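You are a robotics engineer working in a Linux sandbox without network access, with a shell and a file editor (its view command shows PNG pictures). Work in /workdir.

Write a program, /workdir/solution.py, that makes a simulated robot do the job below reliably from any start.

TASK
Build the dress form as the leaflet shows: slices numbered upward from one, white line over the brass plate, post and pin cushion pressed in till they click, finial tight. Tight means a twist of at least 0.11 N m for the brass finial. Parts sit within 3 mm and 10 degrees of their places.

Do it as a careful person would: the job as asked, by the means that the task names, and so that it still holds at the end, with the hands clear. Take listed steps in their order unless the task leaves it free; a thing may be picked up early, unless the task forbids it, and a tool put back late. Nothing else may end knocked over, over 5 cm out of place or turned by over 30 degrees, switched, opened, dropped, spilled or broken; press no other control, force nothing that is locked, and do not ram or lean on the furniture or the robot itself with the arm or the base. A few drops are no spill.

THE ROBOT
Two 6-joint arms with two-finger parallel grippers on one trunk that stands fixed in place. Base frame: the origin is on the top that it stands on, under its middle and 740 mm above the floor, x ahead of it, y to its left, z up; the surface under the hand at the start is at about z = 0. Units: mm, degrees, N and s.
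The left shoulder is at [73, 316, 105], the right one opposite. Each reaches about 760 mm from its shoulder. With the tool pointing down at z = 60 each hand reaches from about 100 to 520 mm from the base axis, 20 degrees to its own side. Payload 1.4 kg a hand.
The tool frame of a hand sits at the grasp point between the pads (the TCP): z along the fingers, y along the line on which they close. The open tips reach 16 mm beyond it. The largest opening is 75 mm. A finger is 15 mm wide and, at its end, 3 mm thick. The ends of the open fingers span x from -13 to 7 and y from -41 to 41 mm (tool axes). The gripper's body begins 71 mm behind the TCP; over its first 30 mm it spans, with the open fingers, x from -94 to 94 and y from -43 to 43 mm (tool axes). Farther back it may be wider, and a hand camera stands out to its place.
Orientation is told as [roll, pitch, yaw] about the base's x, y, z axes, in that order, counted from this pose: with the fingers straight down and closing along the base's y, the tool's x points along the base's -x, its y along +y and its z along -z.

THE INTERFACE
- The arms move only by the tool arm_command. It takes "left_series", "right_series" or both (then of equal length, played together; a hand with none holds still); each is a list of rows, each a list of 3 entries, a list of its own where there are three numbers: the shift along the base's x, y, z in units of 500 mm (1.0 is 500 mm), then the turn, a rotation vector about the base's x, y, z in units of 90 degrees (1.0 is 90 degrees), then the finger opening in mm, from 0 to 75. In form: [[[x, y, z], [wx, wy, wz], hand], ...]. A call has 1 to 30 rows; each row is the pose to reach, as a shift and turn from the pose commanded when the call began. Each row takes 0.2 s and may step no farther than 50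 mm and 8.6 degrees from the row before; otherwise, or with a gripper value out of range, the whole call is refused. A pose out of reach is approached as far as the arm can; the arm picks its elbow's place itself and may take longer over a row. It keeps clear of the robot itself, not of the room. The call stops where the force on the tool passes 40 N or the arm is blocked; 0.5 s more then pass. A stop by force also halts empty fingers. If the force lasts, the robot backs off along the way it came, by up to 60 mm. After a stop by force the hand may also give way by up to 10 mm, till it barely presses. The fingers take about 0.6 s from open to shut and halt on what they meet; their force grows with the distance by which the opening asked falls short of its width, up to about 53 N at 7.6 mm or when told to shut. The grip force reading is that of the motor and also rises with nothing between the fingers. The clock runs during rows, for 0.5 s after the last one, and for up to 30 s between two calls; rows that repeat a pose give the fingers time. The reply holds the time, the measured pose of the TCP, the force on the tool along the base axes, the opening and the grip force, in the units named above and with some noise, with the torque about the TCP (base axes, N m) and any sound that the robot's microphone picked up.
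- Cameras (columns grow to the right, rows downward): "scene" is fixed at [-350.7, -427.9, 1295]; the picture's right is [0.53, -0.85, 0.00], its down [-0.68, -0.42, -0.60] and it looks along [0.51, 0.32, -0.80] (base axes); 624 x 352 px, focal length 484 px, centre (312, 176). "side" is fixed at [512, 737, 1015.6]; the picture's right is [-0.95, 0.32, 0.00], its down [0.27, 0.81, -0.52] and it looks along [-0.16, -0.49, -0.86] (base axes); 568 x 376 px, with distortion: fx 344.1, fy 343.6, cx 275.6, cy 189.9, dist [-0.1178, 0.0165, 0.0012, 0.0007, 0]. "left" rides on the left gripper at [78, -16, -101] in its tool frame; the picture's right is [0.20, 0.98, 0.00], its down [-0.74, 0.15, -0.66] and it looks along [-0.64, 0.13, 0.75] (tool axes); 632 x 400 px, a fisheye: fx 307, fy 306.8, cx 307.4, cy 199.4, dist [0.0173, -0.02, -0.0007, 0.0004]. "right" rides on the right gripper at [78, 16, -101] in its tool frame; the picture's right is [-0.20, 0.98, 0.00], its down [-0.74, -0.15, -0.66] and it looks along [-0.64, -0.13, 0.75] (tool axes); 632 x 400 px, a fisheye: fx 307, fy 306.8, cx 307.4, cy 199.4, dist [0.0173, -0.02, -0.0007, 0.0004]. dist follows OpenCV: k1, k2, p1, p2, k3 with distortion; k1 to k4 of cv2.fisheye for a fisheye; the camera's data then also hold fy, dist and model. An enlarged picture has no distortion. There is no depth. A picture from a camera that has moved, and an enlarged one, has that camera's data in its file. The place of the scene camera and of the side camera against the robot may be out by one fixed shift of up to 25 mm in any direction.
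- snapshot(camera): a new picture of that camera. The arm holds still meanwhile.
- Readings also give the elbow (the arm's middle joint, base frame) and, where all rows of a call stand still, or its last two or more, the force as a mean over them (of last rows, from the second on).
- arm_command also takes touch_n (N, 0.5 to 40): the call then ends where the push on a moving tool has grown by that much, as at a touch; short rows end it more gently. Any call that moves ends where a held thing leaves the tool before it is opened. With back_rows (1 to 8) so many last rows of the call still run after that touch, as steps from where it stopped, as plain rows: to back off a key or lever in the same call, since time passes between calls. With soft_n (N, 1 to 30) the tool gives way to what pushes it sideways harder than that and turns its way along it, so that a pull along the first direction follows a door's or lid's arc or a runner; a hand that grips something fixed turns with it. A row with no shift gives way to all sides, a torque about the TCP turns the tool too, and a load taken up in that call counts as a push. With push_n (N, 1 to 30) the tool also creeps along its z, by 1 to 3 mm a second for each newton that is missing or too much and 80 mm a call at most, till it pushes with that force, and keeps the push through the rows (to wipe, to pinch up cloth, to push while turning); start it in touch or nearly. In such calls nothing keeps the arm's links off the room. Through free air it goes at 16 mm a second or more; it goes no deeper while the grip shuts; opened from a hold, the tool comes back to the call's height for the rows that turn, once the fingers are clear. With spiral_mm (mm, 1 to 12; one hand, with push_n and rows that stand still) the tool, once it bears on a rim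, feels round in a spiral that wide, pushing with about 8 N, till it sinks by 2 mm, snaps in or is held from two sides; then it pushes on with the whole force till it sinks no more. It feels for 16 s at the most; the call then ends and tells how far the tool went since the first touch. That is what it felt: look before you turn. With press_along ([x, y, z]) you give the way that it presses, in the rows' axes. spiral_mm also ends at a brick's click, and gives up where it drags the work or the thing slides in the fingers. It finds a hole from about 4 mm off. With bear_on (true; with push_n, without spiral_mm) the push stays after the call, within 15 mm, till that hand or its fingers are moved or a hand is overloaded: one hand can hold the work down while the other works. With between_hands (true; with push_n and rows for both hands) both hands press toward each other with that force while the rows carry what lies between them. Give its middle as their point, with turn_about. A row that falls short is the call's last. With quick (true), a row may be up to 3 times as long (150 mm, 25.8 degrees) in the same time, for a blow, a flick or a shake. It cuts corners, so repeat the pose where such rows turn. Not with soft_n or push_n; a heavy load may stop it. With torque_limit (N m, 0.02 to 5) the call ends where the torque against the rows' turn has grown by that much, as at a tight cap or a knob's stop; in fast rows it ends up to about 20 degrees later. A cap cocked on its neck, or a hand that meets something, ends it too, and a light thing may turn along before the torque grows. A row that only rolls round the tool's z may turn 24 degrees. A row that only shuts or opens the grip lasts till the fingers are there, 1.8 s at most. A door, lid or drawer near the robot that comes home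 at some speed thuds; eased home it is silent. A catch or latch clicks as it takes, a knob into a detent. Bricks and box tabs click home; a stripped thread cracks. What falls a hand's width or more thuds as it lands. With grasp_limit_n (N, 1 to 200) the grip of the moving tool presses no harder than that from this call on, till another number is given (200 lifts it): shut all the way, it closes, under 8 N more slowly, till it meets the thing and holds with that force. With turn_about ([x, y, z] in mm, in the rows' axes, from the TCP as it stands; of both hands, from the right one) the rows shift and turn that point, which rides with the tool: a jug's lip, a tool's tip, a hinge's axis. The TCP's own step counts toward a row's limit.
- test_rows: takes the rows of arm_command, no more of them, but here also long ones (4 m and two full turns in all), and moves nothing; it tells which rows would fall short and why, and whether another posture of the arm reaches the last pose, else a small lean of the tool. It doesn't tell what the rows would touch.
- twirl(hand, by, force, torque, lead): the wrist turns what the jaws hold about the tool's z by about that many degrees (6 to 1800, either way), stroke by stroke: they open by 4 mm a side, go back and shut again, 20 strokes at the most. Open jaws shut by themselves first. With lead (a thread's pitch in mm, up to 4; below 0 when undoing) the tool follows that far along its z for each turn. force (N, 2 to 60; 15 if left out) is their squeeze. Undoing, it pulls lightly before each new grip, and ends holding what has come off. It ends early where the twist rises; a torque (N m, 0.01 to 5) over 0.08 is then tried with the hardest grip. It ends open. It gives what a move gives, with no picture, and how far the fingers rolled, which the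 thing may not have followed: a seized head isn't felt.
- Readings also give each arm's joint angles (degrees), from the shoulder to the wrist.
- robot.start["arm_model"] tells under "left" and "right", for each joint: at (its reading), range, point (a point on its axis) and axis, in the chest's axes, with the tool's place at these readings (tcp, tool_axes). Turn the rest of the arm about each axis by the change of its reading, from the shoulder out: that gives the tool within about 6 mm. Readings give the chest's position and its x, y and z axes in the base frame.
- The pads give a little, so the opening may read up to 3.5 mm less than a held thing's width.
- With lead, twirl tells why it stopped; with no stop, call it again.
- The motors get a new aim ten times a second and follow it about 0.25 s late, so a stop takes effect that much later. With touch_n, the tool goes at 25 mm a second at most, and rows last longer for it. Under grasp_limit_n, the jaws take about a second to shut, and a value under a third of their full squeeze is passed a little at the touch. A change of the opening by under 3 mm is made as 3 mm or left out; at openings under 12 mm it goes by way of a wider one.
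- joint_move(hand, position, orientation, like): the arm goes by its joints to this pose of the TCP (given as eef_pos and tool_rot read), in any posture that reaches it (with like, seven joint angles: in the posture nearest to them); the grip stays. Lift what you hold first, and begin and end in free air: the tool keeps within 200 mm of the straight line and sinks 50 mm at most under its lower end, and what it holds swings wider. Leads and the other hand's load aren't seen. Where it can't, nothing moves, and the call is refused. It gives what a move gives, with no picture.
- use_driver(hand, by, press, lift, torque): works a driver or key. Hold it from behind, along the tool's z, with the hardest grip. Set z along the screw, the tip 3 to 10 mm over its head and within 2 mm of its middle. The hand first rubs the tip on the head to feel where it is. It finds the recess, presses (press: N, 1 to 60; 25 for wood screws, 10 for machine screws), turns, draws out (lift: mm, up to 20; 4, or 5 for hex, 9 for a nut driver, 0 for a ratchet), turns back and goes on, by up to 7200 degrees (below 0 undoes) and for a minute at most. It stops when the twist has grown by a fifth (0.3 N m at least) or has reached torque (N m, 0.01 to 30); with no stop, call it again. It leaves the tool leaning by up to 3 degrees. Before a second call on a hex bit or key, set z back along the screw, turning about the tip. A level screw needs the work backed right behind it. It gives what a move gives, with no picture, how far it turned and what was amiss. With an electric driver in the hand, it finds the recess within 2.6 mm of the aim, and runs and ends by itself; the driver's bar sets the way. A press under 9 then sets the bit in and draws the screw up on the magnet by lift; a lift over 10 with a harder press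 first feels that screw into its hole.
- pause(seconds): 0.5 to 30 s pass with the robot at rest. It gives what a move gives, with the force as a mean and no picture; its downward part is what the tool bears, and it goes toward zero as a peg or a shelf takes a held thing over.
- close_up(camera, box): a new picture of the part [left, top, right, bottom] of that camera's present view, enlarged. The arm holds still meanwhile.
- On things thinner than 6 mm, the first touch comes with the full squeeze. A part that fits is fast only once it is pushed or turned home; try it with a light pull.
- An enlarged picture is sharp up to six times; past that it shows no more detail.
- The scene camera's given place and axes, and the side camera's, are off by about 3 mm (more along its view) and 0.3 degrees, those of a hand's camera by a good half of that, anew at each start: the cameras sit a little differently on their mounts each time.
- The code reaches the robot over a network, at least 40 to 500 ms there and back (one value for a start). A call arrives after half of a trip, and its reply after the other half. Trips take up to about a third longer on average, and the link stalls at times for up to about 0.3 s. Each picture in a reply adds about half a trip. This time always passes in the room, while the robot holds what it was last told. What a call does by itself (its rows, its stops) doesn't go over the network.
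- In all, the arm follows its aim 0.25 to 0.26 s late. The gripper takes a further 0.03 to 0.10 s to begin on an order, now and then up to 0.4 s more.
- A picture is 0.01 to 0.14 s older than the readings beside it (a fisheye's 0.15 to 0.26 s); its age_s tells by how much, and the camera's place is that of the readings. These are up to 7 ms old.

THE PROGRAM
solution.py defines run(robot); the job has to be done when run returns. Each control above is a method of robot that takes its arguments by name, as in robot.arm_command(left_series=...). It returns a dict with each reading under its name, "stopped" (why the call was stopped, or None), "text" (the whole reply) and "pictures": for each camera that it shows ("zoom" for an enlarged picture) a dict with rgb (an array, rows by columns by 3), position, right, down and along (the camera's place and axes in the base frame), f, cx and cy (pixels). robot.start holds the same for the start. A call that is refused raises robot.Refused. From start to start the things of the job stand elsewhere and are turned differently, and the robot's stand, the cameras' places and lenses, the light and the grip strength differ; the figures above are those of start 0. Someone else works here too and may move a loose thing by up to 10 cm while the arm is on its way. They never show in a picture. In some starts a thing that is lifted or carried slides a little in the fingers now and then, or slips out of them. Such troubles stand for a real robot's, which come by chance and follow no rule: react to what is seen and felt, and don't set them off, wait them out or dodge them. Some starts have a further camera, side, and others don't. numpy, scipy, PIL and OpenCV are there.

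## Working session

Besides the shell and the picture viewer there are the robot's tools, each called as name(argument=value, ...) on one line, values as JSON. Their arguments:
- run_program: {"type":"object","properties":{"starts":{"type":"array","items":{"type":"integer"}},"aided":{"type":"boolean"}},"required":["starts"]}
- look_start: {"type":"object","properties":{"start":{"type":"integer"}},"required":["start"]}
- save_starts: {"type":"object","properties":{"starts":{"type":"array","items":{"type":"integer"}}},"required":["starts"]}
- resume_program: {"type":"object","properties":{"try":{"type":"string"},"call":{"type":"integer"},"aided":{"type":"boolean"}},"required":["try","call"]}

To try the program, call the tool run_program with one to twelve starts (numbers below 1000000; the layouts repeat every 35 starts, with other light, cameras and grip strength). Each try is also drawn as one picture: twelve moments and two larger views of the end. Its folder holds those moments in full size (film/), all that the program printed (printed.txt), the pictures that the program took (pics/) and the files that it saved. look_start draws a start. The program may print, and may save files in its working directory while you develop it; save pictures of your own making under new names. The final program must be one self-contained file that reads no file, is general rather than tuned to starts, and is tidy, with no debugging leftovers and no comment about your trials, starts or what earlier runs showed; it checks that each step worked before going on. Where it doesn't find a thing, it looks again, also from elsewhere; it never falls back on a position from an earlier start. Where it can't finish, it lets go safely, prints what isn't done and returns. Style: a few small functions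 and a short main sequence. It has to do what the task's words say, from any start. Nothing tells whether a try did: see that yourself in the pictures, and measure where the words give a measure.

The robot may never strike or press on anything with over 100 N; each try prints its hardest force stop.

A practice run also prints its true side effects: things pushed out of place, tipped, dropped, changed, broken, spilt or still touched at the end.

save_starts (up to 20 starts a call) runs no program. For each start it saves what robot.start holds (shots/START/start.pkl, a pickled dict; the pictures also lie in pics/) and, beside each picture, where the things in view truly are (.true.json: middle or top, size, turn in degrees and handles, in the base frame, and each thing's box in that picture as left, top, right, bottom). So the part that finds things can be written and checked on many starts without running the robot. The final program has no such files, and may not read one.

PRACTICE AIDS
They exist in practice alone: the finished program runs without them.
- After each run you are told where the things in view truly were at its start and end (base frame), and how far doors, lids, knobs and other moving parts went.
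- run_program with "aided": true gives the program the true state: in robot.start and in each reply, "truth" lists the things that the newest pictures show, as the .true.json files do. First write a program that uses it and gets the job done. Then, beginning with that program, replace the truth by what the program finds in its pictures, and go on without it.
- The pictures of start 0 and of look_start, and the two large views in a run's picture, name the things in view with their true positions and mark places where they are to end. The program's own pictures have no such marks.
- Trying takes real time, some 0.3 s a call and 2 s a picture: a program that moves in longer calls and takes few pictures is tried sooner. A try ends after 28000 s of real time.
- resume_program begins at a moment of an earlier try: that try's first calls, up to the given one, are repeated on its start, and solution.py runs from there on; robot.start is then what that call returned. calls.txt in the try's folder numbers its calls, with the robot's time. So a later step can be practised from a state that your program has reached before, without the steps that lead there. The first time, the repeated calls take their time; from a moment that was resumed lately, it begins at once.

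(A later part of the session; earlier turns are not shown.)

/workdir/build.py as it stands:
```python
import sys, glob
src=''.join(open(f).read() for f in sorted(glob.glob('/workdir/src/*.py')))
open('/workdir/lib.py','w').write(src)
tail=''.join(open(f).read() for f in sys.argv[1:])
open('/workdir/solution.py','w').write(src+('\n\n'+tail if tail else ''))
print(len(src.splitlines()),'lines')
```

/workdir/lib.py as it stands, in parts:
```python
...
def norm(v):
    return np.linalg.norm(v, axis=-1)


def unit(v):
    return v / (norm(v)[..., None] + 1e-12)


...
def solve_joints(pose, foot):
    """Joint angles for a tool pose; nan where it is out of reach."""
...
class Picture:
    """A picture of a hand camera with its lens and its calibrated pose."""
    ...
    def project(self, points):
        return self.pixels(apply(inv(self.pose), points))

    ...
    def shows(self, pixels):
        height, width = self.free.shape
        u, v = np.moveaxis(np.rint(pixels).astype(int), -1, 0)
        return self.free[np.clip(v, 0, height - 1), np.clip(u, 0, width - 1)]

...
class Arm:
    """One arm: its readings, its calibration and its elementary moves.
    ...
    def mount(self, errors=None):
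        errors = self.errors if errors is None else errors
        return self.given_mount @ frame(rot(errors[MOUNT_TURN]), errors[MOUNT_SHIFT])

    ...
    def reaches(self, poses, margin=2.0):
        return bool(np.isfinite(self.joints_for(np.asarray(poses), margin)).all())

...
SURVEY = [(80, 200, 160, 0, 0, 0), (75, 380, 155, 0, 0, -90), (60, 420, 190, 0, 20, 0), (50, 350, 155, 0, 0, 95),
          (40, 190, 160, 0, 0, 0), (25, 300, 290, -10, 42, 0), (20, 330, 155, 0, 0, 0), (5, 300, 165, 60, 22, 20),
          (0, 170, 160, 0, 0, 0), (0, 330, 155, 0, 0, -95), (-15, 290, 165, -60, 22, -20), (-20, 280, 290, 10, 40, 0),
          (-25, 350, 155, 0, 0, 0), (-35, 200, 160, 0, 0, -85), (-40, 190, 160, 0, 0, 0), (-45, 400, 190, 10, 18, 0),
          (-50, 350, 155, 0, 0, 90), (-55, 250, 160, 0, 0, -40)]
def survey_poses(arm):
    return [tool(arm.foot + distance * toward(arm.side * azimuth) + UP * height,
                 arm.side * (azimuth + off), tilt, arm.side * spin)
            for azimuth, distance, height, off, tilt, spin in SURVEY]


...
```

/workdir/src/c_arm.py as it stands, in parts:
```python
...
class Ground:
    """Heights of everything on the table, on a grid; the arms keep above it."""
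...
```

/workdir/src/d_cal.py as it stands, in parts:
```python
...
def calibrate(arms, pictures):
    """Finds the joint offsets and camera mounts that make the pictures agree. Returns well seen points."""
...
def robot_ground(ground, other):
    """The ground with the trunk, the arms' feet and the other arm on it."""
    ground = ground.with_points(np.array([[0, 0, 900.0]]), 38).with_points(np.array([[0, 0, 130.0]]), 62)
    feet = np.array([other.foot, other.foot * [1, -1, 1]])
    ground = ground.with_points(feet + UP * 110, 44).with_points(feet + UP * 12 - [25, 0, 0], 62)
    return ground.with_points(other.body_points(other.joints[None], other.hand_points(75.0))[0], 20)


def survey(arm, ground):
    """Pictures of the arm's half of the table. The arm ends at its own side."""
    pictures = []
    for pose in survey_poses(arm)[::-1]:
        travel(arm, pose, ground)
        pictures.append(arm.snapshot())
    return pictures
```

```bash
cd /workdir && cat src/a_geom.py src/b_pic.py
```

```text
"""Builds the dress form with the two arms and their hand cameras.

Lengths are in mm, angles in degrees, poses are 4 x 4 matrices in the base frame.
"""
import itertools
from dataclasses import dataclass, field

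import cv2
import numpy as np
from scipy import ndimage
from scipy.spatial import cKDTree
from scipy.spatial.transform import Rotation

UP = np.array([0.0, 0.0, 1.0])
DOWN = np.diag([-1.0, 1.0, -1.0])


class Failed(Exception):
    """A step did not work."""


# ---------------------------------------------------------------- geometry

def rot(vector):
    return Rotation.from_rotvec(np.array(vector, float), degrees=True).as_matrix()


def rotvec(matrix):
    return Rotation.from_matrix(matrix[..., :3, :3]).as_rotvec(degrees=True)


def frame(axes=np.eye(3), at=(0, 0, 0)):
    axes, at = np.asarray(axes, float), np.asarray(at, float)
    pose = np.zeros(np.broadcast_shapes(axes.shape[:-2], at.shape[:-1]) + (4, 4))
    pose[..., :3, :3], pose[..., :3, 3], pose[..., 3, 3] = axes, at, 1
    return pose


def inv(pose):
    return np.linalg.inv(pose)


def apply(pose, points):
    return np.asarray(points, float) @ np.swapaxes(pose[..., :3, :3], -1, -2) + (
        pose[..., None, :3, 3] if pose.ndim > 2 else pose[:3, 3])


def shifted(pose, by):
    return frame(at=by) @ pose


def turned(pose, vector, about):
    return frame(rot(vector), about) @ frame(at=-np.asarray(about, float)) @ pose


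def norm(v):
    return np.linalg.norm(v, axis=-1)


def unit(v):
    return v / (norm(v)[..., None] + 1e-12)


def wrap(angle, period=360):
    return (angle + period / 2) % period - period / 2


def heading(v):
    return np.degrees(np.arctan2(v[..., 1], v[..., 0]))


def toward(angle):
    a = np.radians(angle)
    return np.stack([np.cos(a), np.sin(a), 0 * a], -1)


def lean(pose):
    return np.degrees(np.arccos(np.clip(pose[2, 2], -1, 1)))


def apart(a, b):
    """Distance and angle between poses."""
    return norm(a[..., :3, 3] - b[..., :3, 3]), norm(rotvec(a @ inv(b)))


def flat(at, yaw=0.0):
    return frame(rot(UP * yaw), at)


def tool(at, azimuth, tilt=0.0, spin=0.0):
    """Hand pose whose fingers lean from straight down toward the azimuth; the camera trails them."""
    return frame(rot(UP * azimuth) @ rot([0, -tilt, 0]) @ rot(UP * spin) @ DOWN, at)


def between(a, b, step=20.0, turn=6.0):
    """Poses along the straight way from a (left out) to b."""
    distance, angle = apart(a, b)
    count = int(max(distance / step, angle / turn)) + 1
    part = np.arange(1, count + 1)[:, None] / count
    return frame(rot(part * rotvec(b @ inv(a))) @ a[:3, :3], a[:3, 3] + part * (b[:3, 3] - a[:3, 3]))


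def filled(corners, step):
    """Points spread over a box-like solid given by its 2 x 2 x 2 corners."""
    grid = np.array(corners, float)
    for axis in range(3):
        low, high = np.take(grid, [0], axis), np.take(grid, [1], axis)
        count = int(norm(high - low).max() / step) + 2
        grid = np.concatenate([low + (high - low) * t for t in np.linspace(0, 1, count)], axis)
    skin = np.ones(grid.shape[:3], bool)
    skin[1:-1, 1:-1, 1:-1] = False
    return grid[skin]


def box(xs, ys, zs):
    return np.array([[[(x, y, z) for z in zs] for y in ys] for x in xs], float)


# ---------------------------------------------------------------- the arm's build

SHOULDER = np.array([20.0, 0.0, 105.0])
UPPER_ARM, FOREARM, FOREARM_BEND, WRIST_LINK = 264.0, 252.2, 13.76, 74.0
WRIST_TO_TCP = np.array([44.0, 0.0, 166.3])
JOINT_LOW = np.array([-140.0, -88, 16, -88, -88, -118])
JOINT_HIGH = np.array([140.0, 118, 175, 88, 88, 118])
JOINT_STIFFNESS = np.radians([80.0, 80, 80, 10, 10, 10])
FINGER_SECTIONS = [(16, -9, 3, 3), (6, -14, 6, 5), (-20, -36, 8, 12), (-48, -66, 10, 19),
                   (-62, -94, 11, 23), (-78, -94, 11, 23)]


def links(q, foot):
    """Shoulder, elbow, forearm end, wrist and tool pose for joint angles q."""
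    q = np.asarray(q, float)
    swing = frame(rot(q[..., :1] * UP), foot)

    def pitched(angle):
        return frame(rot(angle[..., None] * [0, 1, 0]))

    shoulder = swing @ frame(at=SHOULDER) @ pitched(q[..., 1])
    elbow = shoulder @ frame(at=UP * UPPER_ARM) @ pitched(q[..., 2] - FOREARM_BEND)
    end = elbow @ frame(at=UP * FOREARM) @ pitched(q[..., 3] + FOREARM_BEND - 180)
    wrist = end @ frame(at=-UP * WRIST_LINK) @ frame(rot(q[..., 4:5] * [1, 0, 0]))
    hand = wrist @ frame(rot(q[..., 5:6] * UP) @ DOWN) @ frame(at=WRIST_TO_TCP)
    return shoulder, elbow, end, wrist, hand


def solve_joints(pose, foot):
    """Joint angles for a tool pose; nan where it is out of reach."""
    wrist = pose[..., :3, 3] - pose[..., :3, :3] @ WRIST_TO_TCP - foot
    yaw = heading(wrist)
    m = rot(-yaw[..., None] * UP) @ pose[..., :3, :3] @ DOWN
    pitch = np.arctan2(m[..., 0, 2], m[..., 2, 2])
    out = norm(wrist[..., :2]) + WRIST_LINK * np.sin(pitch) - SHOULDER[0]
    high = wrist[..., 2] + WRIST_LINK * np.cos(pitch) - SHOULDER[2]
    cosine = (out ** 2 + high ** 2 - UPPER_ARM ** 2 - FOREARM ** 2) / (2 * UPPER_ARM * FOREARM)
    bend = np.arccos(np.where(np.abs(cosine) <= 1, cosine, np.nan))
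    lift = np.arctan2(out, high) - np.arctan2(FOREARM * np.sin(bend), UPPER_ARM + FOREARM * np.cos(bend))
    bend = bend + np.radians(FOREARM_BEND)
    rest = [lift, bend, np.pi + pitch - lift - bend, np.arcsin(np.clip(-m[..., 1, 2], -1, 1)),
            np.arctan2(m[..., 1, 0], m[..., 1, 1])]
    return np.stack([yaw, *np.degrees(rest)], -1)


def finger_solids(gap):
    """Convex pieces of both fingers, in the tool frame."""
    return [np.array([[[(x, side * (gap / 2 + y), z) for y in (0, thick)] for x in (back, front)]
                      for z, back, front, thick in pair])
            for side in (-1, 1) for pair in zip(FINGER_SECTIONS, FINGER_SECTIONS[1:])]


PALM = box((-94, 12), (-45, 45), (-95, -71))
MOTOR = box((-85, -12), (-31, 31), (-195, -95))


# ---------------------------------------------------------------- pictures

class Picture:
    """A picture of a hand camera with its lens and its calibrated pose."""

    def __init__(self, data, hand, joints, mount, gap):
        self.rgb = np.asarray(data["rgb"])
        self.hand, self.joints, self.gap = hand, joints, gap
        self.centre = np.array([data["cx"], data["cy"]]) - 0.5
        self.focal = np.array([data["f"], data.get("fy", data["f"])])
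        self.lens = data["dist"] if data.get("model") == "fisheye" else None
        axes = Rotation.from_matrix(np.transpose([data["right"], data["down"], data["along"]]))
        self.read_pose = frame(axes.as_matrix(), data["position"])
        self.pose, self.mount = self.read_pose, mount
        self._free = None

    @property
    def eye(self):
        return self.pose[:3, 3]

    def bend(self, angle):
        return 1 + np.polyval([*self.lens[::-1], 0], angle ** 2)

    def pixels(self, local):
        if self.lens is None:
            plane = local[..., :2] / np.maximum(local[..., 2:], 1e-3)
        else:
            angle = np.minimum(np.arctan2(norm(local[..., :2]), local[..., 2]), 1.5)
            plane = unit(local[..., :2]) * (angle * self.bend(angle))[..., None]
        return np.clip(plane * self.focal + self.centre, -9000, 9000)

    def project(self, points):
        return self.pixels(apply(inv(self.pose), points))

    def rays(self, pixels):
        """Directions in the camera's own axes."""
        plane = (np.asarray(pixels, float) - self.centre) / self.focal
        if self.lens is None:
            return unit(np.concatenate([plane, np.ones_like(plane[..., :1])], -1))
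        angle = radius = norm(plane)
        for _ in range(6):
            angle = radius / self.bend(angle)
        return np.concatenate([unit(plane) * np.sin(angle)[..., None], np.cos(angle)[..., None]], -1)

    def cover(self, solids, margin):
        """Mask of the pixels that convex solids, given in the tool frame, take up."""
        mask = np.zeros(self.rgb.shape[:2], np.uint8)
        for solid in solids:
            outline = self.pixels(apply(inv(self.mount), filled(solid, 15)))
            cv2.fillConvexPoly(mask, cv2.convexHull(outline.astype(np.int32)), 1)
        return cv2.distanceTransform(1 - mask, cv2.DIST_L2, 3) <= margin * self.focal[0] / 130

    @property
    def free(self):
        """Mask of the pixels that show neither the gripper nor the lens's rim."""
        if self._free is None:
            self._free = ~self.cover(finger_solids(self.gap) + [PALM], 1.5)
            if self.lens is not None:
                grid = np.indices(self._free.shape)[::-1].transpose(1, 2, 0)
                self._free &= norm(grid - self.centre) < self.focal[0]
            self._free[[0, 1, -2, -1]] = self._free[:, [0, 1, -2, -1]] = False
        return self._free

    def shows(self, pixels):
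        height, width = self.free.shape
        u, v = np.moveaxis(np.rint(pixels).astype(int), -1, 0)
        return self.free[np.clip(v, 0, height - 1), np.clip(u, 0, width - 1)]

    def colours(self, pixels, image=None):
        """Colours at an array of pixels."""
        image = self.rgb if image is None else image
        where = np.asarray(pixels, np.float32)
        rows = where if where.ndim == 3 else where.reshape(-1, 1, 2)
        found = cv2.remap(image, rows, None, cv2.INTER_LINEAR, borderMode=cv2.BORDER_REPLICATE)
        return found.reshape(where.shape[:-1] + image.shape[2:]).astype(np.float32)
```

```bash
cd /workdir && cat src/c_arm.py src/d_cal.py
```

```text
# ---------------------------------------------------------------- one arm

OFFSET, SAG, MOUNT_TURN, MOUNT_SHIFT = slice(0, 6), 6, slice(7, 10), slice(10, 13)


class Arm:
    """One arm: its readings, its calibration and its elementary moves.

    Poses going in and out are true poses; the calibration turns them into readings and back.
    """

    def __init__(self, robot, name):
        self.robot, self.name, self.reply = robot, name, robot.start
        self.foot = np.array([*robot.start["arm_model"][name]["point"][0][:2], 0.0])
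        self.side = np.sign(self.foot[1])
        self.errors = np.zeros(13)
        self.aim, self.gap, self.load = self.reading, 75.0, np.zeros((0, 3))
        self.fisheye = Picture(robot.start["pictures"][name], name, None, None, self.gap)
        self.given_mount = inv(self.reading) @ self.fisheye.read_pose
        self.sounds = ""

    def value(self, key):
        return np.array(self.reply[f"{self.name}_{key}"], float)

    @property
    def reading(self):
        axes = Rotation.from_euler("xyz", self.value("tool_rot"), degrees=True).as_matrix()
        return frame(axes @ DOWN, self.value("eef_pos"))

    def read_joints(self, reading):
        return solve_joints(reading, self.foot)

    @property
    def joints(self):
        yaw, lift, _, bend, pitch, swing, spin = self.value("joint angles")
        q = self.read_joints(self.reading)
        told = np.array([-self.side * yaw, lift, bend, pitch, self.side * (swing - 90), self.side * spin])
        return q if np.abs(q - told).max() < 1 else told

    def slack(self, q, errors=None):
        """True joint angles less the read ones."""
        errors = self.errors if errors is None else errors
        reach = np.sin(np.radians(q[..., 1])) + 0.6 * np.sin(np.radians(q[..., 1] + q[..., 2] - FOREARM_BEND))
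        return errors[OFFSET] + errors[SAG] * reach[..., None] * np.eye(6)[1]

    def true_pose(self, q, errors=None):
        return links(q + self.slack(q, errors), self.foot)[-1]

    def mount(self, errors=None):
        errors = self.errors if errors is None else errors
        return self.given_mount @ frame(rot(errors[MOUNT_TURN]), errors[MOUNT_SHIFT])

    @property
    def pose(self):
        return self.true_pose(self.joints)

    def joints_for(self, pose, margin=2.0):
        """Joint readings at which the tool truly has this pose; nan where there are none."""
        q = solve_joints(pose, self.foot)
        q = q - self.slack(q)
        inside = np.all((q > JOINT_LOW + margin) & (q < JOINT_HIGH - margin), -1)
        return np.where(inside[..., None], q, np.nan)

    def reaches(self, poses, margin=2.0):
        return bool(np.isfinite(self.joints_for(np.asarray(poses), margin)).all())

    def play(self, joints, rest=0, **options):
        """Commands a series of joint readings. Returns why it was stopped, or None."""
        if not np.isfinite(joints).all():
            raise Failed(f"a pose is out of the {self.name} arm's reach")
        poses = list(links(np.atleast_2d(joints), self.foot)[-1])
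        return self.command(poses + poses[-1:] * rest, **options)

    def command(self, readings, **options):
        while len(readings):
            size = 1
            while size < min(30, len(readings)) and apart(readings[size], self.aim)[1] < 150:
                size += 1
            part, readings = np.array(readings[:size]), readings[size:]
            rows = [[((pose[:3, 3] - self.aim[:3, 3]) / 500).tolist(),
                     (rotvec(pose @ inv(self.aim)) / 90).tolist(), float(self.gap)] for pose in part]
            self.reply = self.robot.arm_command(**{f"{self.name}_series": rows}, **options)
            self.sounds += " ".join(line for line in self.reply["text"].splitlines() if "sound" in line)
            if self.reply["stopped"]:
                self.aim = self.reading
                return self.reply["stopped"]
            self.aim = part[-1]
        return None

    def line(self, pose, step=15.0, rest=0, **options):
        """Moves straight to a pose."""
        start = self.true_pose(self.read_joints(self.aim))
        start = start if np.isfinite(start).all() else self.pose
        return self.play(self.joints_for(between(start, pose, step), margin=-1), rest, **options)

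    def settle(self, pose, within=0.7, tries=6):
        """Comes to rest at a nearby pose in free air, making up for the joints' friction."""
        for _ in range(tries):
            distance, angle = apart(self.pose, pose)
            if distance < within and angle < within:
                break
            self.aim = self.reading
            self.line(pose, rest=1)
        self.aim = self.reading

    def grip(self, gap, force=200):
        self.gap = gap
        self.command([self.aim] * 2, grasp_limit_n=force)
        return float(self.value("finger_gap"))

    def place_camera(self, picture):
        read = links(picture.joints, self.foot)[-1]
        picture.pose = self.true_pose(picture.joints) @ self.mount() @ inv(read @ self.given_mount) @ picture.read_pose
        picture.mount = inv(self.true_pose(picture.joints)) @ picture.pose
        return picture

    def picture(self, data):
        return self.place_camera(Picture(data, self.name, self.joints, None, float(self.value("finger_gap"))))

    def snapshot(self):
        return self.picture(self.robot.snapshot(camera=self.name)["pictures"][self.name])

    def close_up(self, point, radius):
        """An enlarged picture of what lies within a radius of a point."""
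        local = apply(inv(self.pose @ self.mount()), point)
        height, width = self.fisheye.rgb.shape[:2]
        half = np.clip(self.fisheye.focal[0] * radius / norm(local), 53, 150)
        u, v = np.clip(self.fisheye.pixels(local), half, [width - half, height - half])
        corners = [int(u - half), int(v - half), int(u + half), int(v + half)]
        return self.picture(self.robot.close_up(camera=self.name, box=corners)["pictures"]["zoom"])

    def hand_points(self, gap):
        """Points on the hand's surface, in the tool frame."""
        camera = apply(self.mount(), filled(box((-12, 12), (-12, 12), (-24, 0)), 8))
        stalk = np.linspace([-15, 0, -135], camera.mean(0), 12)
        solids = [filled(solid, 9) for solid in finger_solids(gap) + [PALM]] + [filled(MOTOR, 16)]
        return np.concatenate(solids + [camera, stalk + [0, 5, 5], stalk + [0, -5, 5]])

    def body_points(self, q, hand):
        """Points on the arm and on the hand, one set for each row of joint readings."""
        shoulder, elbow, end, wrist, pose = links(q + self.slack(q), self.foot)
        return np.concatenate([apply(shoulder, UPPER_POINTS), apply(elbow, FORE_POINTS),
                               apply(end, WRIST_POINTS), apply(pose, hand)], -2)


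UPPER_POINTS = filled(box((-32, 32), (-32, 32), (90, 300)), 22)
FORE_POINTS = filled(box((-55, 45), (-32, 32), (0, 280)), 22)
WRIST_POINTS = filled(box((-30, 85), (-32, 32), (-105, 0)), 22)


# ---------------------------------------------------------------- free space

class Ground:
    """Heights of everything on the table, on a grid; the arms keep above it."""

    CELL, CORNER, SHAPE = 2.0, np.array([-120.0, -900.0]), (480, 1050)
    PLACES = np.moveaxis(np.indices(SHAPE), 0, -1) * CELL + CORNER

    def __init__(self, heights=None):
        self.heights = np.zeros(self.SHAPE, np.float32) if heights is None else heights.astype(np.float32)

    @classmethod
    def cells(cls, points):
        index = np.rint((np.asarray(points)[..., :2] - cls.CORNER) / cls.CELL).astype(int)
        return np.clip(index[..., 0], 0, cls.SHAPE[0] - 1), np.clip(index[..., 1], 0, cls.SHAPE[1] - 1)

    def at(self, points):
        return self.heights[self.cells(points)]

    def with_solid(self, points):
        """The ground with the outline of these points raised to the highest of them."""
        heights, mask = self.heights.copy(), np.zeros(self.SHAPE, np.uint8)
        cv2.fillConvexPoly(mask, cv2.convexHull(np.stack(self.cells(points)[::-1], -1).astype(np.int32)), 1)
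        heights[mask > 0] = np.maximum(heights[mask > 0], np.max(np.asarray(points)[:, 2]))
        return Ground(heights)

    def with_points(self, points, radius):
        heights = np.zeros(self.SHAPE, np.float32)
        np.maximum.at(heights, self.cells(points), points[:, 2])
        return Ground(np.maximum(self.heights, Ground(heights).grown(radius).heights))

    def grown(self, radius, higher=0.0):
        size = 2 * int(round(radius / self.CELL)) + 1
        return Ground(cv2.dilate(self.heights, cv2.getStructuringElement(cv2.MORPH_ELLIPSE, (size, size))) + higher)

    def clearance(self, points):
        return (points[..., 2] - self.at(points)).min(-1)


def joint_steps(a, b, size):
    count = int(np.max(np.abs(b - a) * [1.5, 1.3, 1.2, 0.8, 0.7, 0.6]) / size) + 1
    return a + (b - a) * np.arange(1, count + 1)[:, None] / count


def find_path(start, goal, is_free, rng):
    """Waypoints in joint space between two free postures, by two trees that grow toward each other."""
    def passes(a, b):
        return is_free(joint_steps(a, b, 2.0)).all()

    low = np.minimum(np.minimum(start, goal) - 10, [start[0] - 20, -70, 50, 20, -30, -60])
    high = np.maximum(np.maximum(start, goal) + 10, [start[0] + 20, 30, 150, 84, 30, 60])
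    low, high = np.maximum(low, JOINT_LOW + 3), np.minimum(high, JOINT_HIGH - 3)
    trees = [[[start]], [[goal]]]
    path = [start, goal] if passes(start, goal) else None
    for turn in range(1500):
        if path:
            break
        grow, meet = trees[turn % 2], trees[1 - turn % 2]
        wish = rng.uniform(low, high)
        branch = min(grow, key=lambda way: norm(way[-1] - wish))
        step = branch[-1] + (wish - branch[-1]) * min(1, rng.uniform(10, 60) / norm(wish - branch[-1]))
        if passes(branch[-1], step):
            grow.append(branch + [step])
            other = min(meet, key=lambda way: norm(way[-1] - step))
            if passes(step, other[-1]):
                path = (grow[-1] + other[::-1])[::-1 if turn % 2 else 1]
    if path is None:
        raise Failed("no free way for the arm")
    for _ in range(30 if len(path) > 2 else 0):
        fine = [start] + [q for a, b in zip(path, path[1:]) for q in joint_steps(a, b, 12.0)]
        i, j = sorted(rng.choice(len(fine), 2, replace=False))
        if passes(fine[i], fine[j]):
            path = fine[:i + 1] + fine[j:]
    return path


def row_steps(path, foot):
    """Cuts a joint path into evenly long rows that the arm accepts."""
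    fine = np.concatenate([path[:1]] + [joint_steps(a, b, 0.4) for a, b in zip(path, path[1:])])
    poses = links(fine, foot)[-1]
    distance, angle = apart(poses[1:], poses[:-1])
    progress = np.concatenate([[0], np.cumsum(np.maximum(distance / 36, angle / 6.8))])
    count = int(progress[-1]) + 1
    marks = np.concatenate([[0.4], np.arange(1, count), [count - 0.4, count]]) * progress[-1] / count
    return fine[np.minimum(np.searchsorted(progress, marks), len(fine) - 1)]


def travel(arm, goal, ground):
    """Moves the arm, with what it holds, through free air to a pose."""
    start, end = arm.joints, arm.joints_for(goal)
    if not np.isfinite(end).all():
        raise Failed(f"a pose is out of the {arm.name} arm's reach")
    hand = np.concatenate([arm.hand_points(float(arm.value("finger_gap"))), arm.hand_points(arm.gap), arm.load]
                          if not len(arm.load) else [arm.hand_points(float(arm.value("finger_gap"))), arm.load])
    for margin in (24, 16, 10, 5, 2, 0):
        padded = ground.grown(margin, margin)

        def is_free(q):
            return padded.clearance(arm.body_points(q, hand)) > 0

        if is_free(np.array([start, end])).all():
            path = find_path(start, end, is_free, np.random.default_rng(0))
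            arm.aim = arm.reading
            if arm.play(row_steps(np.array(path), arm.foot), rest=2):
                raise Failed(f"the {arm.name} arm was stopped on its way")
            return
    raise Failed(f"no room for the {arm.name} arm")


# ---------------------------------------------------------------- calibration

def features(picture):
    grey = cv2.cvtColor(picture.rgb, cv2.COLOR_RGB2GRAY)
    mask = cv2.erode(picture.free.astype(np.uint8), np.ones((11, 11), np.uint8))
    spots, looks = cv2.SIFT_create(1200, contrastThreshold=0.015, enable_precise_upscale=True).detectAndCompute(grey, mask)
    if len(spots) < 8:
        return np.zeros((0, 3)), np.zeros((0, 128), np.float32)
    return picture.rays([spot.pt for spot in spots]), np.sqrt(looks / looks.sum(1, keepdims=True))


def matches(one, other):
    """Index pairs of features that look alike and fit one relative camera pose."""
    if min(len(one[0]), len(other[0])) < 12:
        return []
    alike = one[1] @ other[1].T
    second, best = np.sqrt(np.maximum(0, 2 - 2 * np.partition(alike, -2, 1)[:, -2:])).T
    pairs = np.stack([np.arange(len(alike)), alike.argmax(1)], 1)[best < 0.75 * second]
    if len(pairs) < 12:
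        return []
    a, b = one[0][pairs[:, 0]], other[0][pairs[:, 1]]
    _, good = cv2.findEssentialMat(a[:, :2] / a[:, 2:], b[:, :2] / b[:, 2:], np.eye(3), cv2.RANSAC, 0.999, 0.004)
    return pairs[good[:, 0] > 0] if good is not None and good.sum() >= 12 else []


def crossing(eyes, rays):
    """The point nearest to some rays."""
    across = np.eye(3) - rays[:, :, None] * rays[:, None, :]
    return np.linalg.solve(across.sum(0) + 1e-6 * np.eye(3), np.einsum("nij,nj->i", across, eyes))


def tracks(pictures):
    """Points seen in several pictures, and their sightings as picture index, point index and ray."""
    found = [features(picture) for picture in pictures]
    group = {}
    for i, j in itertools.combinations(range(len(pictures)), 2):
        for a, b in matches(found[i], found[j]):
            joined = group.get((i, a), {(i, a)}) | group.get((j, b), {(j, b)})
            if len({index for index, _ in joined}) == len(joined):
                group.update({member: joined for member in joined})
    points, sightings = [], []
    for members in sorted({tuple(sorted(members)) for members in group.values() if len(members) > 2}):
        eyes = np.array([pictures[i].eye for i, _ in members])
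        rays = np.array([pictures[i].pose[:3, :3] @ found[i][0][k] for i, k in members])
        point = crossing(eyes, rays)
        agree = (unit(point - eyes) * rays).sum(1) > np.cos(0.16)
        if agree.sum() > 2 and norm(point - eyes).min() > 90:
            sightings += [(i, len(points), *found[i][0][k]) for (i, k), ok in zip(members, agree) if ok]
            points.append(point)
    if len(points) < 60:
        raise Failed("too few landmarks to calibrate the arms")
    sightings = np.array(sightings)
    return np.array(points), sightings[:, 0].astype(int), sightings[:, 1].astype(int), sightings[:, 2:]


def camera_slopes(arm, q, errors):
    """A camera's pose and how it shifts and turns with each of the arm's errors."""
    poses = np.array([arm.true_pose(q, e) @ arm.mount(e) for e in np.vstack([errors, errors + 0.01 * np.eye(13)])])
    return poses[0], np.hstack([poses[1:, :3, 3] - poses[0, :3, 3], rotvec(poses[1:] @ inv(poses[0]))]).T / 0.01


def calibrate(arms, pictures):
    """Finds the joint offsets and camera mounts that make the pictures agree. Returns well seen points."""
    points, shot, point, rays = tracks(pictures)
    first = unit(np.cross(rays, [0, 1, 0]))
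    sideways = np.stack([first, np.cross(rays, first)], 1) * pictures[0].focal[0]
    owner = [[arm.name for arm in arms].index(picture.hand) for picture in pictures]
    joints = [arms[k].read_joints(p.read_pose @ inv(arms[k].given_mount)) for k, p in zip(owner, pictures)]
    count, shared = len(pictures), 13 * len(arms)
    spread = np.concatenate([np.tile([1.5, 1.5, 1.5, 4, 4, 4, 0.3, 0.2, 0.2, 0.2, 1.5, 1.5, 2.0], len(arms)),
                             np.full(6 * count, 0.14)])
    values = np.zeros(len(spread))
    for step in range(30):
        poses, slopes = np.zeros((count, 4, 4)), np.zeros((count, 6, len(values)))
        for i, k in enumerate(owner):
            errors, play = slice(13 * k, 13 * k + 13), slice(shared + 6 * i, shared + 6 * i + 6)
            poses[i], slopes[i, :, errors] = camera_slopes(arms[k], joints[i] + values[play], values[errors])
            slopes[i, :, play] = slopes[i, :, errors][:, OFFSET]
        away = points[point] - poses[shot, :3, 3]
        across = np.einsum("nij,nkj->nik", sideways, poses[shot, :3, :3]) / norm(away)[:, None, None]
        miss = np.einsum("nij,nj->ni", across, away)
        by_point = across - miss[:, :, None] * away[:, None] / norm(away)[:, None, None] ** 2
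        by_camera = np.concatenate([-by_point, np.radians(np.cross(by_point, away[:, None]))], 2)
        weight = 4 / (1 + (norm(miss) / max(0.7, 20 * 0.75 ** step)) ** 2)
        camera_step, point_step = bundle_step(by_camera, by_point, miss, weight, shot, point,
                                              slopes.reshape(6 * count, -1), values, spread)
        values, points = values + camera_step, points + point_step
    for k, arm in enumerate(arms):
        arm.errors = values[13 * k:13 * k + 13]
    for picture, pose, k in zip(pictures, poses, owner):
        picture.pose, picture.mount, picture._free = pose, arms[k].mount(), None
    good = norm(miss) < 1.0
    if min(good[np.array(owner)[shot] == k].sum() for k in range(len(arms))) < 150:
        raise Failed("the pictures do not agree well enough to calibrate the arms")
    firmness = np.zeros((len(points), 3, 3))
    np.add.at(firmness, point[good], np.einsum("nij,nik->njk", by_point, by_point)[good])
    return points[(np.bincount(point[good], minlength=len(points)) > 2) & (np.linalg.eigvalsh(firmness)[:, 0] > 0.02)]


def bundle_step(by_camera, by_point, miss, weight, shot, point, slopes, values, spread):
    """One Gauss-Newton step for the calibration values and the points."""
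    cameras, count = len(slopes) // 6, point.max() + 1
    both = np.concatenate([by_camera, by_point], 2)
    square = np.einsum("n,nij,nik->njk", weight, both, both)
    pull = np.einsum("n,nij,ni->nj", weight, both, miss)
    cc, pp, cp = np.zeros((cameras, cameras, 6, 6)), np.zeros((count, 3, 3)), np.zeros((cameras, count, 6, 3))
    c, p = np.zeros((cameras, 6)), np.zeros((count, 3))
    for total, index, part in ((cc, (shot, shot), square[:, :6, :6]), (pp, point, square[:, 6:, 6:]),
                               (cp, (shot, point), square[:, :6, 6:]), (c, shot, pull[:, :6]), (p, point, pull[:, 6:])):
        np.add.at(total, index, part)
    loose = np.linalg.inv(pp + 1e-5 * np.eye(3))
    cc, coupled, cp = (m.transpose(0, 2, 1, 3).reshape(6 * cameras, -1) for m in (cc, cp @ loose, cp))
    matrix = slopes.T @ (cc - coupled @ cp.T) @ slopes + np.diag(spread ** -2.0)
    step = -np.linalg.solve(matrix, slopes.T @ (c.ravel() - coupled @ p.ravel()) + values / spread ** 2)
    return step, -np.einsum("nij,nj->ni", loose, p + (cp.T @ (slopes @ step)).reshape(-1, 3))


# azimuth, distance and height of the hand; its azimuth against that, tilt and spin
SURVEY = [(80, 200, 160, 0, 0, 0), (75, 380, 155, 0, 0, -90), (60, 420, 190, 0, 20, 0), (50, 350, 155, 0, 0, 95),
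          (40, 190, 160, 0, 0, 0), (25, 300, 290, -10, 42, 0), (20, 330, 155, 0, 0, 0), (5, 300, 165, 60, 22, 20),
          (0, 170, 160, 0, 0, 0), (0, 330, 155, 0, 0, -95), (-15, 290, 165, -60, 22, -20), (-20, 280, 290, 10, 40, 0),
          (-25, 350, 155, 0, 0, 0), (-35, 200, 160, 0, 0, -85), (-40, 190, 160, 0, 0, 0), (-45, 400, 190, 10, 18, 0),
          (-50, 350, 155, 0, 0, 90), (-55, 250, 160, 0, 0, -40)]


def survey_poses(arm):
    return [tool(arm.foot + distance * toward(arm.side * azimuth) + UP * height,
                 arm.side * (azimuth + off), tilt, arm.side * spin)
            for azimuth, distance, height, off, tilt, spin in SURVEY]


def robot_ground(ground, other):
    """The ground with the trunk, the arms' feet and the other arm on it."""
    ground = ground.with_points(np.array([[0, 0, 900.0]]), 38).with_points(np.array([[0, 0, 130.0]]), 62)
    feet = np.array([other.foot, other.foot * [1, -1, 1]])
    ground = ground.with_points(feet + UP * 110, 44).with_points(feet + UP * 12 - [25, 0, 0], 62)
    return ground.with_points(other.body_points(other.joints[None], other.hand_points(75.0))[0], 20)


def survey(arm, ground):
    """Pictures of the arm's half of the table. The arm ends at its own side."""
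    pictures = []
    for pose in survey_poses(arm)[::-1]:
        travel(arm, pose, ground)
        pictures.append(arm.snapshot())
    return pictures
```

View /workdir/start0/pics/000_scene.png

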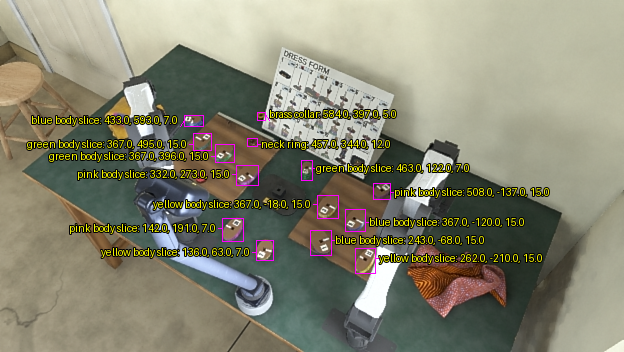

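View /workdir/start0/pics/000_side.png

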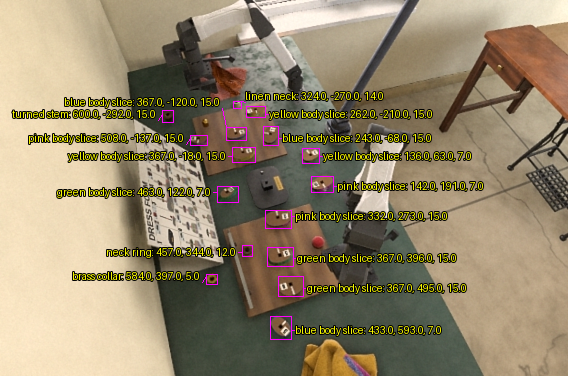

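```bash
cd /workdir && ls runs runs/* v shots/0 shots/0/pics | head -150; cat shots/0/pics/*side*.true.json | head -60
```

```text
runs:
002_start0
003_start2
004_start0
005_start0

runs/002_start0:
calls.txt
film
film.png
pics
printed.txt
solution.py

runs/003_start2:
calls.txt
film
film.png
pics
printed.txt
solution.py

runs/004_start0:
calls.txt
film
film.png
pics
printed.txt
solution.py

runs/005_start0:
ba.pkl
calls.txt
film
film.png
log.pkl
pics
printed.txt
solution.py
tracks.pkl

shots/0:
pics
start.pkl

shots/0/pics:
000_left.json
000_left.png
000_left.true.json
000_right.json
000_right.png
000_right.true.json
000_scene.json
000_scene.png
000_scene.true.json
000_side.json
000_side.png
000_side.true.json

v:
a.png
b.png
{"time_s": 0.0, "things": [{"name": "brass collar", "centre": [584.0, 397.0, 5.0], "size": [30.0, 29.0, 9.0], "yaw": -152.0, "tilt": 0, "foot_top_z": [0.0, 9.0], "box": [206, 274, 217, 284]}, {"name": "turned stem", "centre": [600.0, -292.0, 15.0], "size": [44.0, 42.0, 30.0], "yaw": 14.0, "tilt": 0, "foot_top_z": [0.0, 30.0], "box": [162, 110, 173, 122]}, {"name": "blue body slice", "centre": [243.0, -68.0, 15.0], "size": [84.0, 54.0, 13.0], "yaw": 54.0, "tilt": 0, "foot_top_z": [8.0, 21.0], "box": [263, 126, 278, 145]}, {"name": "pink body slice", "centre": [332.0, 273.0, 15.0], "size": [84.0, 54.0, 13.0], "yaw": -9.0, "tilt": 0, "foot_top_z": [8.0, 21.0], "box": [265, 210, 291, 228]}, {"name": "yellow body slice", "centre": [367.0, -18.0, 15.0], "size": [84.0, 54.0, 13.0], "yaw": 0.0, "tilt": 0, "foot_top_z": [8.0, 21.0], "box": [232, 147, 255, 162]}, {"name": "green body slice", "centre": [367.0, 396.0, 15.0], "size": [79.0, 51.0, 13.0], "yaw": 0.0, "tilt": 0, "foot_top_z": [8.0, 21.0], "box": [267, 247, 293, 266]}, {"name": "blue body slice",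 "centre": [433.0, 593.0, 7.0], "size": [70.0, 45.0, 13.0], "yaw": -63.0, "tilt": 0, "foot_top_z": [0.0, 13.0], "box": [270, 316, 291, 339]}, {"name": "pink body slice", "centre": [508.0, -137.0, 15.0], "size": [61.0, 41.0, 13.0], "yaw": 161.0, "tilt": 0, "foot_top_z": [8.0, 21.0], "box": [190, 135, 207, 145]}, {"name": "yellow body slice", "centre": [136.0, 63.0, 7.0], "size": [66.0, 46.0, 13.0], "yaw": 14.0, "tilt": 0, "foot_top_z": [0.0, 13.0], "box": [302, 148, 319, 163]}, {"name": "green body slice", "centre": [367.0, 495.0, 15.0], "size": [72.0, 54.0, 13.0], "yaw": 180.0, "tilt": 0, "foot_top_z": [8.0, 21.0], "box": [278, 276, 303, 296]}, {"name": "blue body slice", "centre": [367.0, -120.0, 15.0], "size": [76.0, 55.0, 13.0], "yaw": 0.0, "tilt": 0, "foot_top_z": [8.0, 21.0], "box": [226, 127, 246, 140]}, {"name": "pink body slice", "centre": [142.0, 191.0, 7.0], "size": [82.0, 53.0, 13.0], "yaw": -175.0, "tilt": 0, "foot_top_z": [0.0, 13.0], "box": [311, 176, 333, 192]}, {"name": "yellow body slice", "centre": [262.0, -210.0, 15.0], "size": [84.0, 46.0, 13.0], "yaw": 180.0, "tilt": 0, "foot_top_z": [8.0, 21.0], "box": [246, 106, 265, 117]}, {"name": "green body slice", "centre": [463.0, 122.0, 7.0], "size": [84.0, 37.0, 13.0], "yaw": 22.0, "tilt": 0, "foot_top_z": [0.0, 13.0], "box": [217, 186, 238, 202]}, {"name": "linen neck", "centre": [324.0, -270.0, 14.0], "size": [28.0, 27.0, 18.0], "yaw": 30.0, "tilt": 23, "foot_top_z": [-2.0, 29.0], "box": [233, 101, 241, 108]}, {"name": "neck ring", "centre": [457.0, 344.0, 12.0], "size": [32.0, 30.0, 8.0], "yaw": -170.0, "tilt": 0, "foot_top_z": [8.0, 16.0], "box": [242, 245, 252, 256]}]}
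```

```bash
cd /workdir && python3 build.py && cat > t_survey.py <<'EOF'
import pickle, numpy as np
from lib import *
import lib
class R: pass
r=R(); r.start=pickle.load(open('shots/0/start.pkl','rb'))
print(r.start.keys())
for n in ('left','right'):
    a=Arm(r,n)
    for s,p in zip(SURVEY,survey_poses(a)):
        q=solve_joints(p,a.foot)
        print(s,np.round(q), a.reaches(p,5), np.round((p@a.mount())[:3,3]))
    break
EOF
python3 t_survey.py
```

```text
656 lines
dict_keys(['stopped', 'text', 't', 'left_eef_pos', 'left_tool_rot', 'left_wrist_force', 'left_wrist_torque', 'left_finger_gap', 'left_gripper_force', 'left_joint angles', 'left_elbow', 'right_eef_pos', 'right_tool_rot', 'right_wrist_force', 'right_wrist_torque', 'right_finger_gap', 'right_gripper_force', 'right_joint angles', 'right_elbow', 'chest position', 'chest axes', 'pictures', 'arm_model'])
(80, 200, 160, 0, 0, 0) [ 80.  -6. 102.  84.  -0.  -0.] False [ 99. 418. 261.]
(75, 380, 155, 0, 0, -90) [ 68.  26.  66.  88.  -0. -83.] False [ 79. 670. 256.]
(60, 420, 190, 0, 20, 0) [60. 28. 54. 78. -0. -0.] True [232. 562. 258.]
(50, 350, 155, 0, 0, 95) [57. 18. 77. 85. -0. 88.] False [358. 538. 256.]
(40, 190, 160, 0, 0, 0) [ 40.  -8. 104.  84.  -0.   0.] False [158. 359. 261.]
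(25, 300, 290, -10, 42, 0) [ 29. -13.  84.  68.  -9. -10.] True [216. 377. 313.]
(20, 330, 155, 0, 0, 0) [20. 24. 69. 87. -0. -0.] False [304. 370. 256.]
(5, 300, 165, 60, 22, 20) [ 2. -2. 97. 75. 19. 81.] True [356. 218. 234.]
(0, 170, 160, 0, 0, 0) [  0. -12. 107.  85.  -0.   0.] False [153. 282. 261.]
(0, 330, 155, 0, 0, -95) [ -8.  13.  83.  84.  -0. -87.] False [379. 378. 256.]
(-15, 290, 165, -60, 22, -20) [-12.  -4.  99.  75. -19. -81.] True [321. 334. 229.]
(-20, 280, 290, 10, 40, 0) [-23. -15.  84.  71.   9.  10.] True [198. 208. 318.]
(-25, 350, 155, 0, 0, 0) [-25.  29.  61.  90.  -0.   0.] False [300. 169. 256.]
(-35, 200, 160, 0, 0, -85) [-47. -13. 108.  85.  -0. -73.] False [247. 261. 261.]
(-40, 190, 160, 0, 0, 0) [-40.  -8. 104.  84.  -0.   0.] False [135. 214. 261.]
(-45, 400, 190, 10, 18, 0) [-45.  25.  58.  79.   3.  10.] True [247.  63. 262.]
(-50, 350, 155, 0, 0, 90) [-43.  18.  76.  85.  -0.  83.] False [237. -31. 256.]
(-55, 250, 160, 0, 0, -40) [-61.   3.  93.  83.  -0. -34.] False [192. 174. 261.]
```

```bash
cd /workdir && cat > truth.py <<'EOF'
import json,glob,numpy as np
def truth(k):
    best={}
    out=[]
    for f in sorted(glob.glob(f'/workdir/shots/{k}/pics/*.true.json')):
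        for t in json.load(open(f))['things']:
            key=(t['name'],tuple(t['centre']))
            if key not in best: best[key]=t
    return list(best.values())
EOF
cat > t_cov.py <<'EOF'
import pickle, numpy as np, cv2
from lib import *
import lib
from truth import truth
class R: pass
r=R(); r.start=pickle.load(open('shots/0/start.pkl','rb'))
S=[(80, 200, 160, 0, 6, 0), (80, 380, 150, 0, 10, -90), (60, 420, 190, 0, 20, 0), (50, 350, 150, 0, 8, 95),(95,170,150,0,6,60),
          (40, 170, 160, 0, 6, 0), (25, 300, 290, -10, 42, 0), (20, 330, 150, 0, 9, 0), (5, 300, 165, 60, 22, 20),
          (0, 150, 160, 0, 7, 0), (0, 330, 150, 0, 7, -95), (-15, 290, 165, -60, 22, -20), (-20, 280, 290, 10, 40, 0),
          (-25, 350, 150, 0, 10, 0), (-35, 200, 160, 0, 6, -85), (-40, 170, 160, 0, 6, 0), (-45, 400, 190, 10, 18, 0),
          (-50, 350, 150, 0, 8, 90), (-55, 250, 160, 0, 6, -60)]
lib.SURVEY[:]=S
xs,ys=np.arange(-50,760,4.),np.arange(-900,1100,4.)
P=np.stack([*np.meshgrid(xs,ys,indexing='ij'),np.full((len(xs),len(ys)),10.)],-1)
best=np.zeros(P.shape[:2]); cnt=np.zeros(P.shape[:2])
for n in ('left','right'):
    a=Arm(r,n)
    for s,p in zip(SURVEY,survey_poses(a)):
        if n=='left': print(s,np.round(solve_joints(p,a.foot)),a.reaches(p,5))
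        pic=Picture(r.start['pictures'][n],n,None,a.mount(),75.)
        pic.pose=p@a.mount()
        v=pic.shows(pic.project(P))
        d=P-pic.eye
        res=307/norm(d)*np.sqrt(np.abs(unit(d)[...,2]))
        best=np.maximum(best,res*v); cnt+=v*(res>0.5)
img=cv2.applyColorMap(np.clip(best/1.3*255,0,255).astype(np.uint8),cv2.COLORMAP_JET)
img2=cv2.applyColorMap(np.clip(cnt/10*255,0,255).astype(np.uint8),cv2.COLORMAP_JET)
ims=[]
for im in (img,img2):
    im=cv2.resize(im,None,fx=2,fy=2,interpolation=cv2.INTER_NEAREST)
    for k in range(20):
        for t in truth(k):
            x,y,_=t['centre']
            cv2.circle(im,(int((y+900)/2),int((x+50)/2)),2,(255,255,255),-1)
    ims.append(im[::-1,::-1])
cv2.imwrite('v/a.png',np.vstack(ims))
EOF
python3 t_cov.py
```

```text
(80, 200, 160, 0, 6, 0) [ 80. -11. 106.  79.  -0.  -0.] True
(80, 380, 150, 0, 10, -90) [ 73.  15.  82.  73.   1. -83.] True
(60, 420, 190, 0, 20, 0) [60. 28. 54. 78. -0. -0.] True
(50, 350, 150, 0, 8, 95) [58. 10. 89. 73. -1. 87.] True
(95, 170, 150, 0, 6, 60) [107. -22. 116.  80.  -1.  48.] True
(40, 170, 160, 0, 6, 0) [ 40. -17. 111.  81.   0.   0.] True
(25, 300, 290, -10, 42, 0) [ 29. -13.  84.  68.  -9. -10.] True
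(20, 330, 150, 0, 9, 0) [20. 14. 82. 75.  0. -0.] True
(5, 300, 165, 60, 22, 20) [ 2. -2. 97. 75. 19. 81.] True
(0, 150, 160, 0, 7, 0) [  0. -23. 114.  82.  -0.   0.] True
(0, 330, 150, 0, 7, -95) [ -8.   6.  93.  74.   1. -87.] True
(-15, 290, 165, -60, 22, -20) [-12.  -4.  99.  75. -19. -81.] True
(-20, 280, 290, 10, 40, 0) [-23. -15.  84.  71.   9.  10.] True
(-25, 350, 150, 0, 10, 0) [-25.  18.  77.  75.   0.   0.] True
(-35, 200, 160, 0, 6, -85) [-48. -19. 112.  80.   1. -72.] True
(-40, 170, 160, 0, 6, 0) [-40. -17. 111.  81.  -0.  -0.] True
(-45, 400, 190, 10, 18, 0) [-45.  25.  58.  79.   3.  10.] True
(-50, 350, 150, 0, 8, 90) [-42.  11.  88.  74.  -1.  82.] True
(-55, 250, 160, 0, 6, -60) [-64.  -4. 101.  78.   1. -52.] True
```

View /workdir/v/a.png

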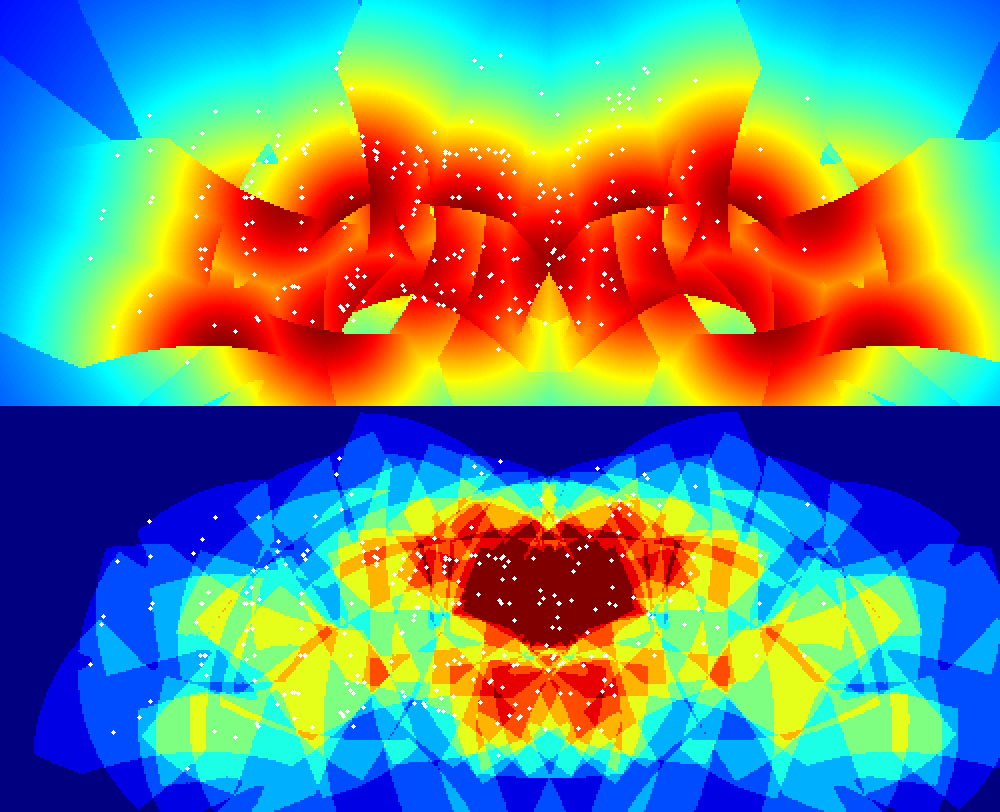

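```bash
cd /workdir && python3 - <<'EOF'
import re
s=open('src/d_cal.py').read()
a=s.index('SURVEY = ['); b=s.index('def survey_poses')
s=s[:a]+'''SURVEY = [(95, 170, 150, 0, 6, 60), (80, 200, 160, 0, 6, 0), (80, 380, 150, 0, 10, -90), (75, 420, 170, 0, 14, 0),
          (50, 420, 190, 0, 20, 0), (50, 350, 150, 0, 8, 95), (40, 170, 160, 0, 6, 0), (25, 300, 290, -10, 42, 0),
          (20, 330, 150, 0, 9, 0), (5, 300, 165, 60, 22, 20), (0, 150, 160, 0, 7, 0), (0, 330, 150, 0, 7, -95),
          (-15, 290, 165, -60, 22, -20), (-20, 280, 290, 10, 40, 0), (-25, 350, 150, 0, 10, 0),
          (-35, 200, 160, 0, 6, -85), (-40, 170, 160, 0, 6, 0), (-45, 400, 190, 10, 18, 0),
          (-50, 350, 150, 0, 8, 90), (-55, 250, 160, 0, 6, -60)]


'''+s[b:]
open('src/d_cal.py','w').write(s)
EOF
mkdir -p dev && cat > dev/survey.py <<'EOF'
def run(robot):
    import pickle, time
    arms = [Arm(robot, "left"), Arm(robot, "right")]
    ground = Ground(40 + 2 * np.maximum(0, Ground.PLACES[..., 0] - 480))
    pictures = []
    t0 = time.process_time()
    for arm, other in (arms, arms[::-1]):
        other.reply = arm.reply if arm.reply["t"] > other.reply["t"] else other.reply
        pictures += survey(arm, robot_ground(ground, other))
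        print(arm.name, "surveyed", arm.reply["t"], time.process_time() - t0)
    for p in pictures:
        p._free = None
    pickle.dump((robot.start, [p.__dict__ for p in pictures]), open("survey.pkl", "wb"))
    points = calibrate(arms, pictures)
    print(len(points), time.process_time() - t0)
    for arm in arms:
        print(arm.name, np.round(arm.errors, 2).tolist())
EOF
python3 build.py dev/survey.py
```

```text
657 lines
```

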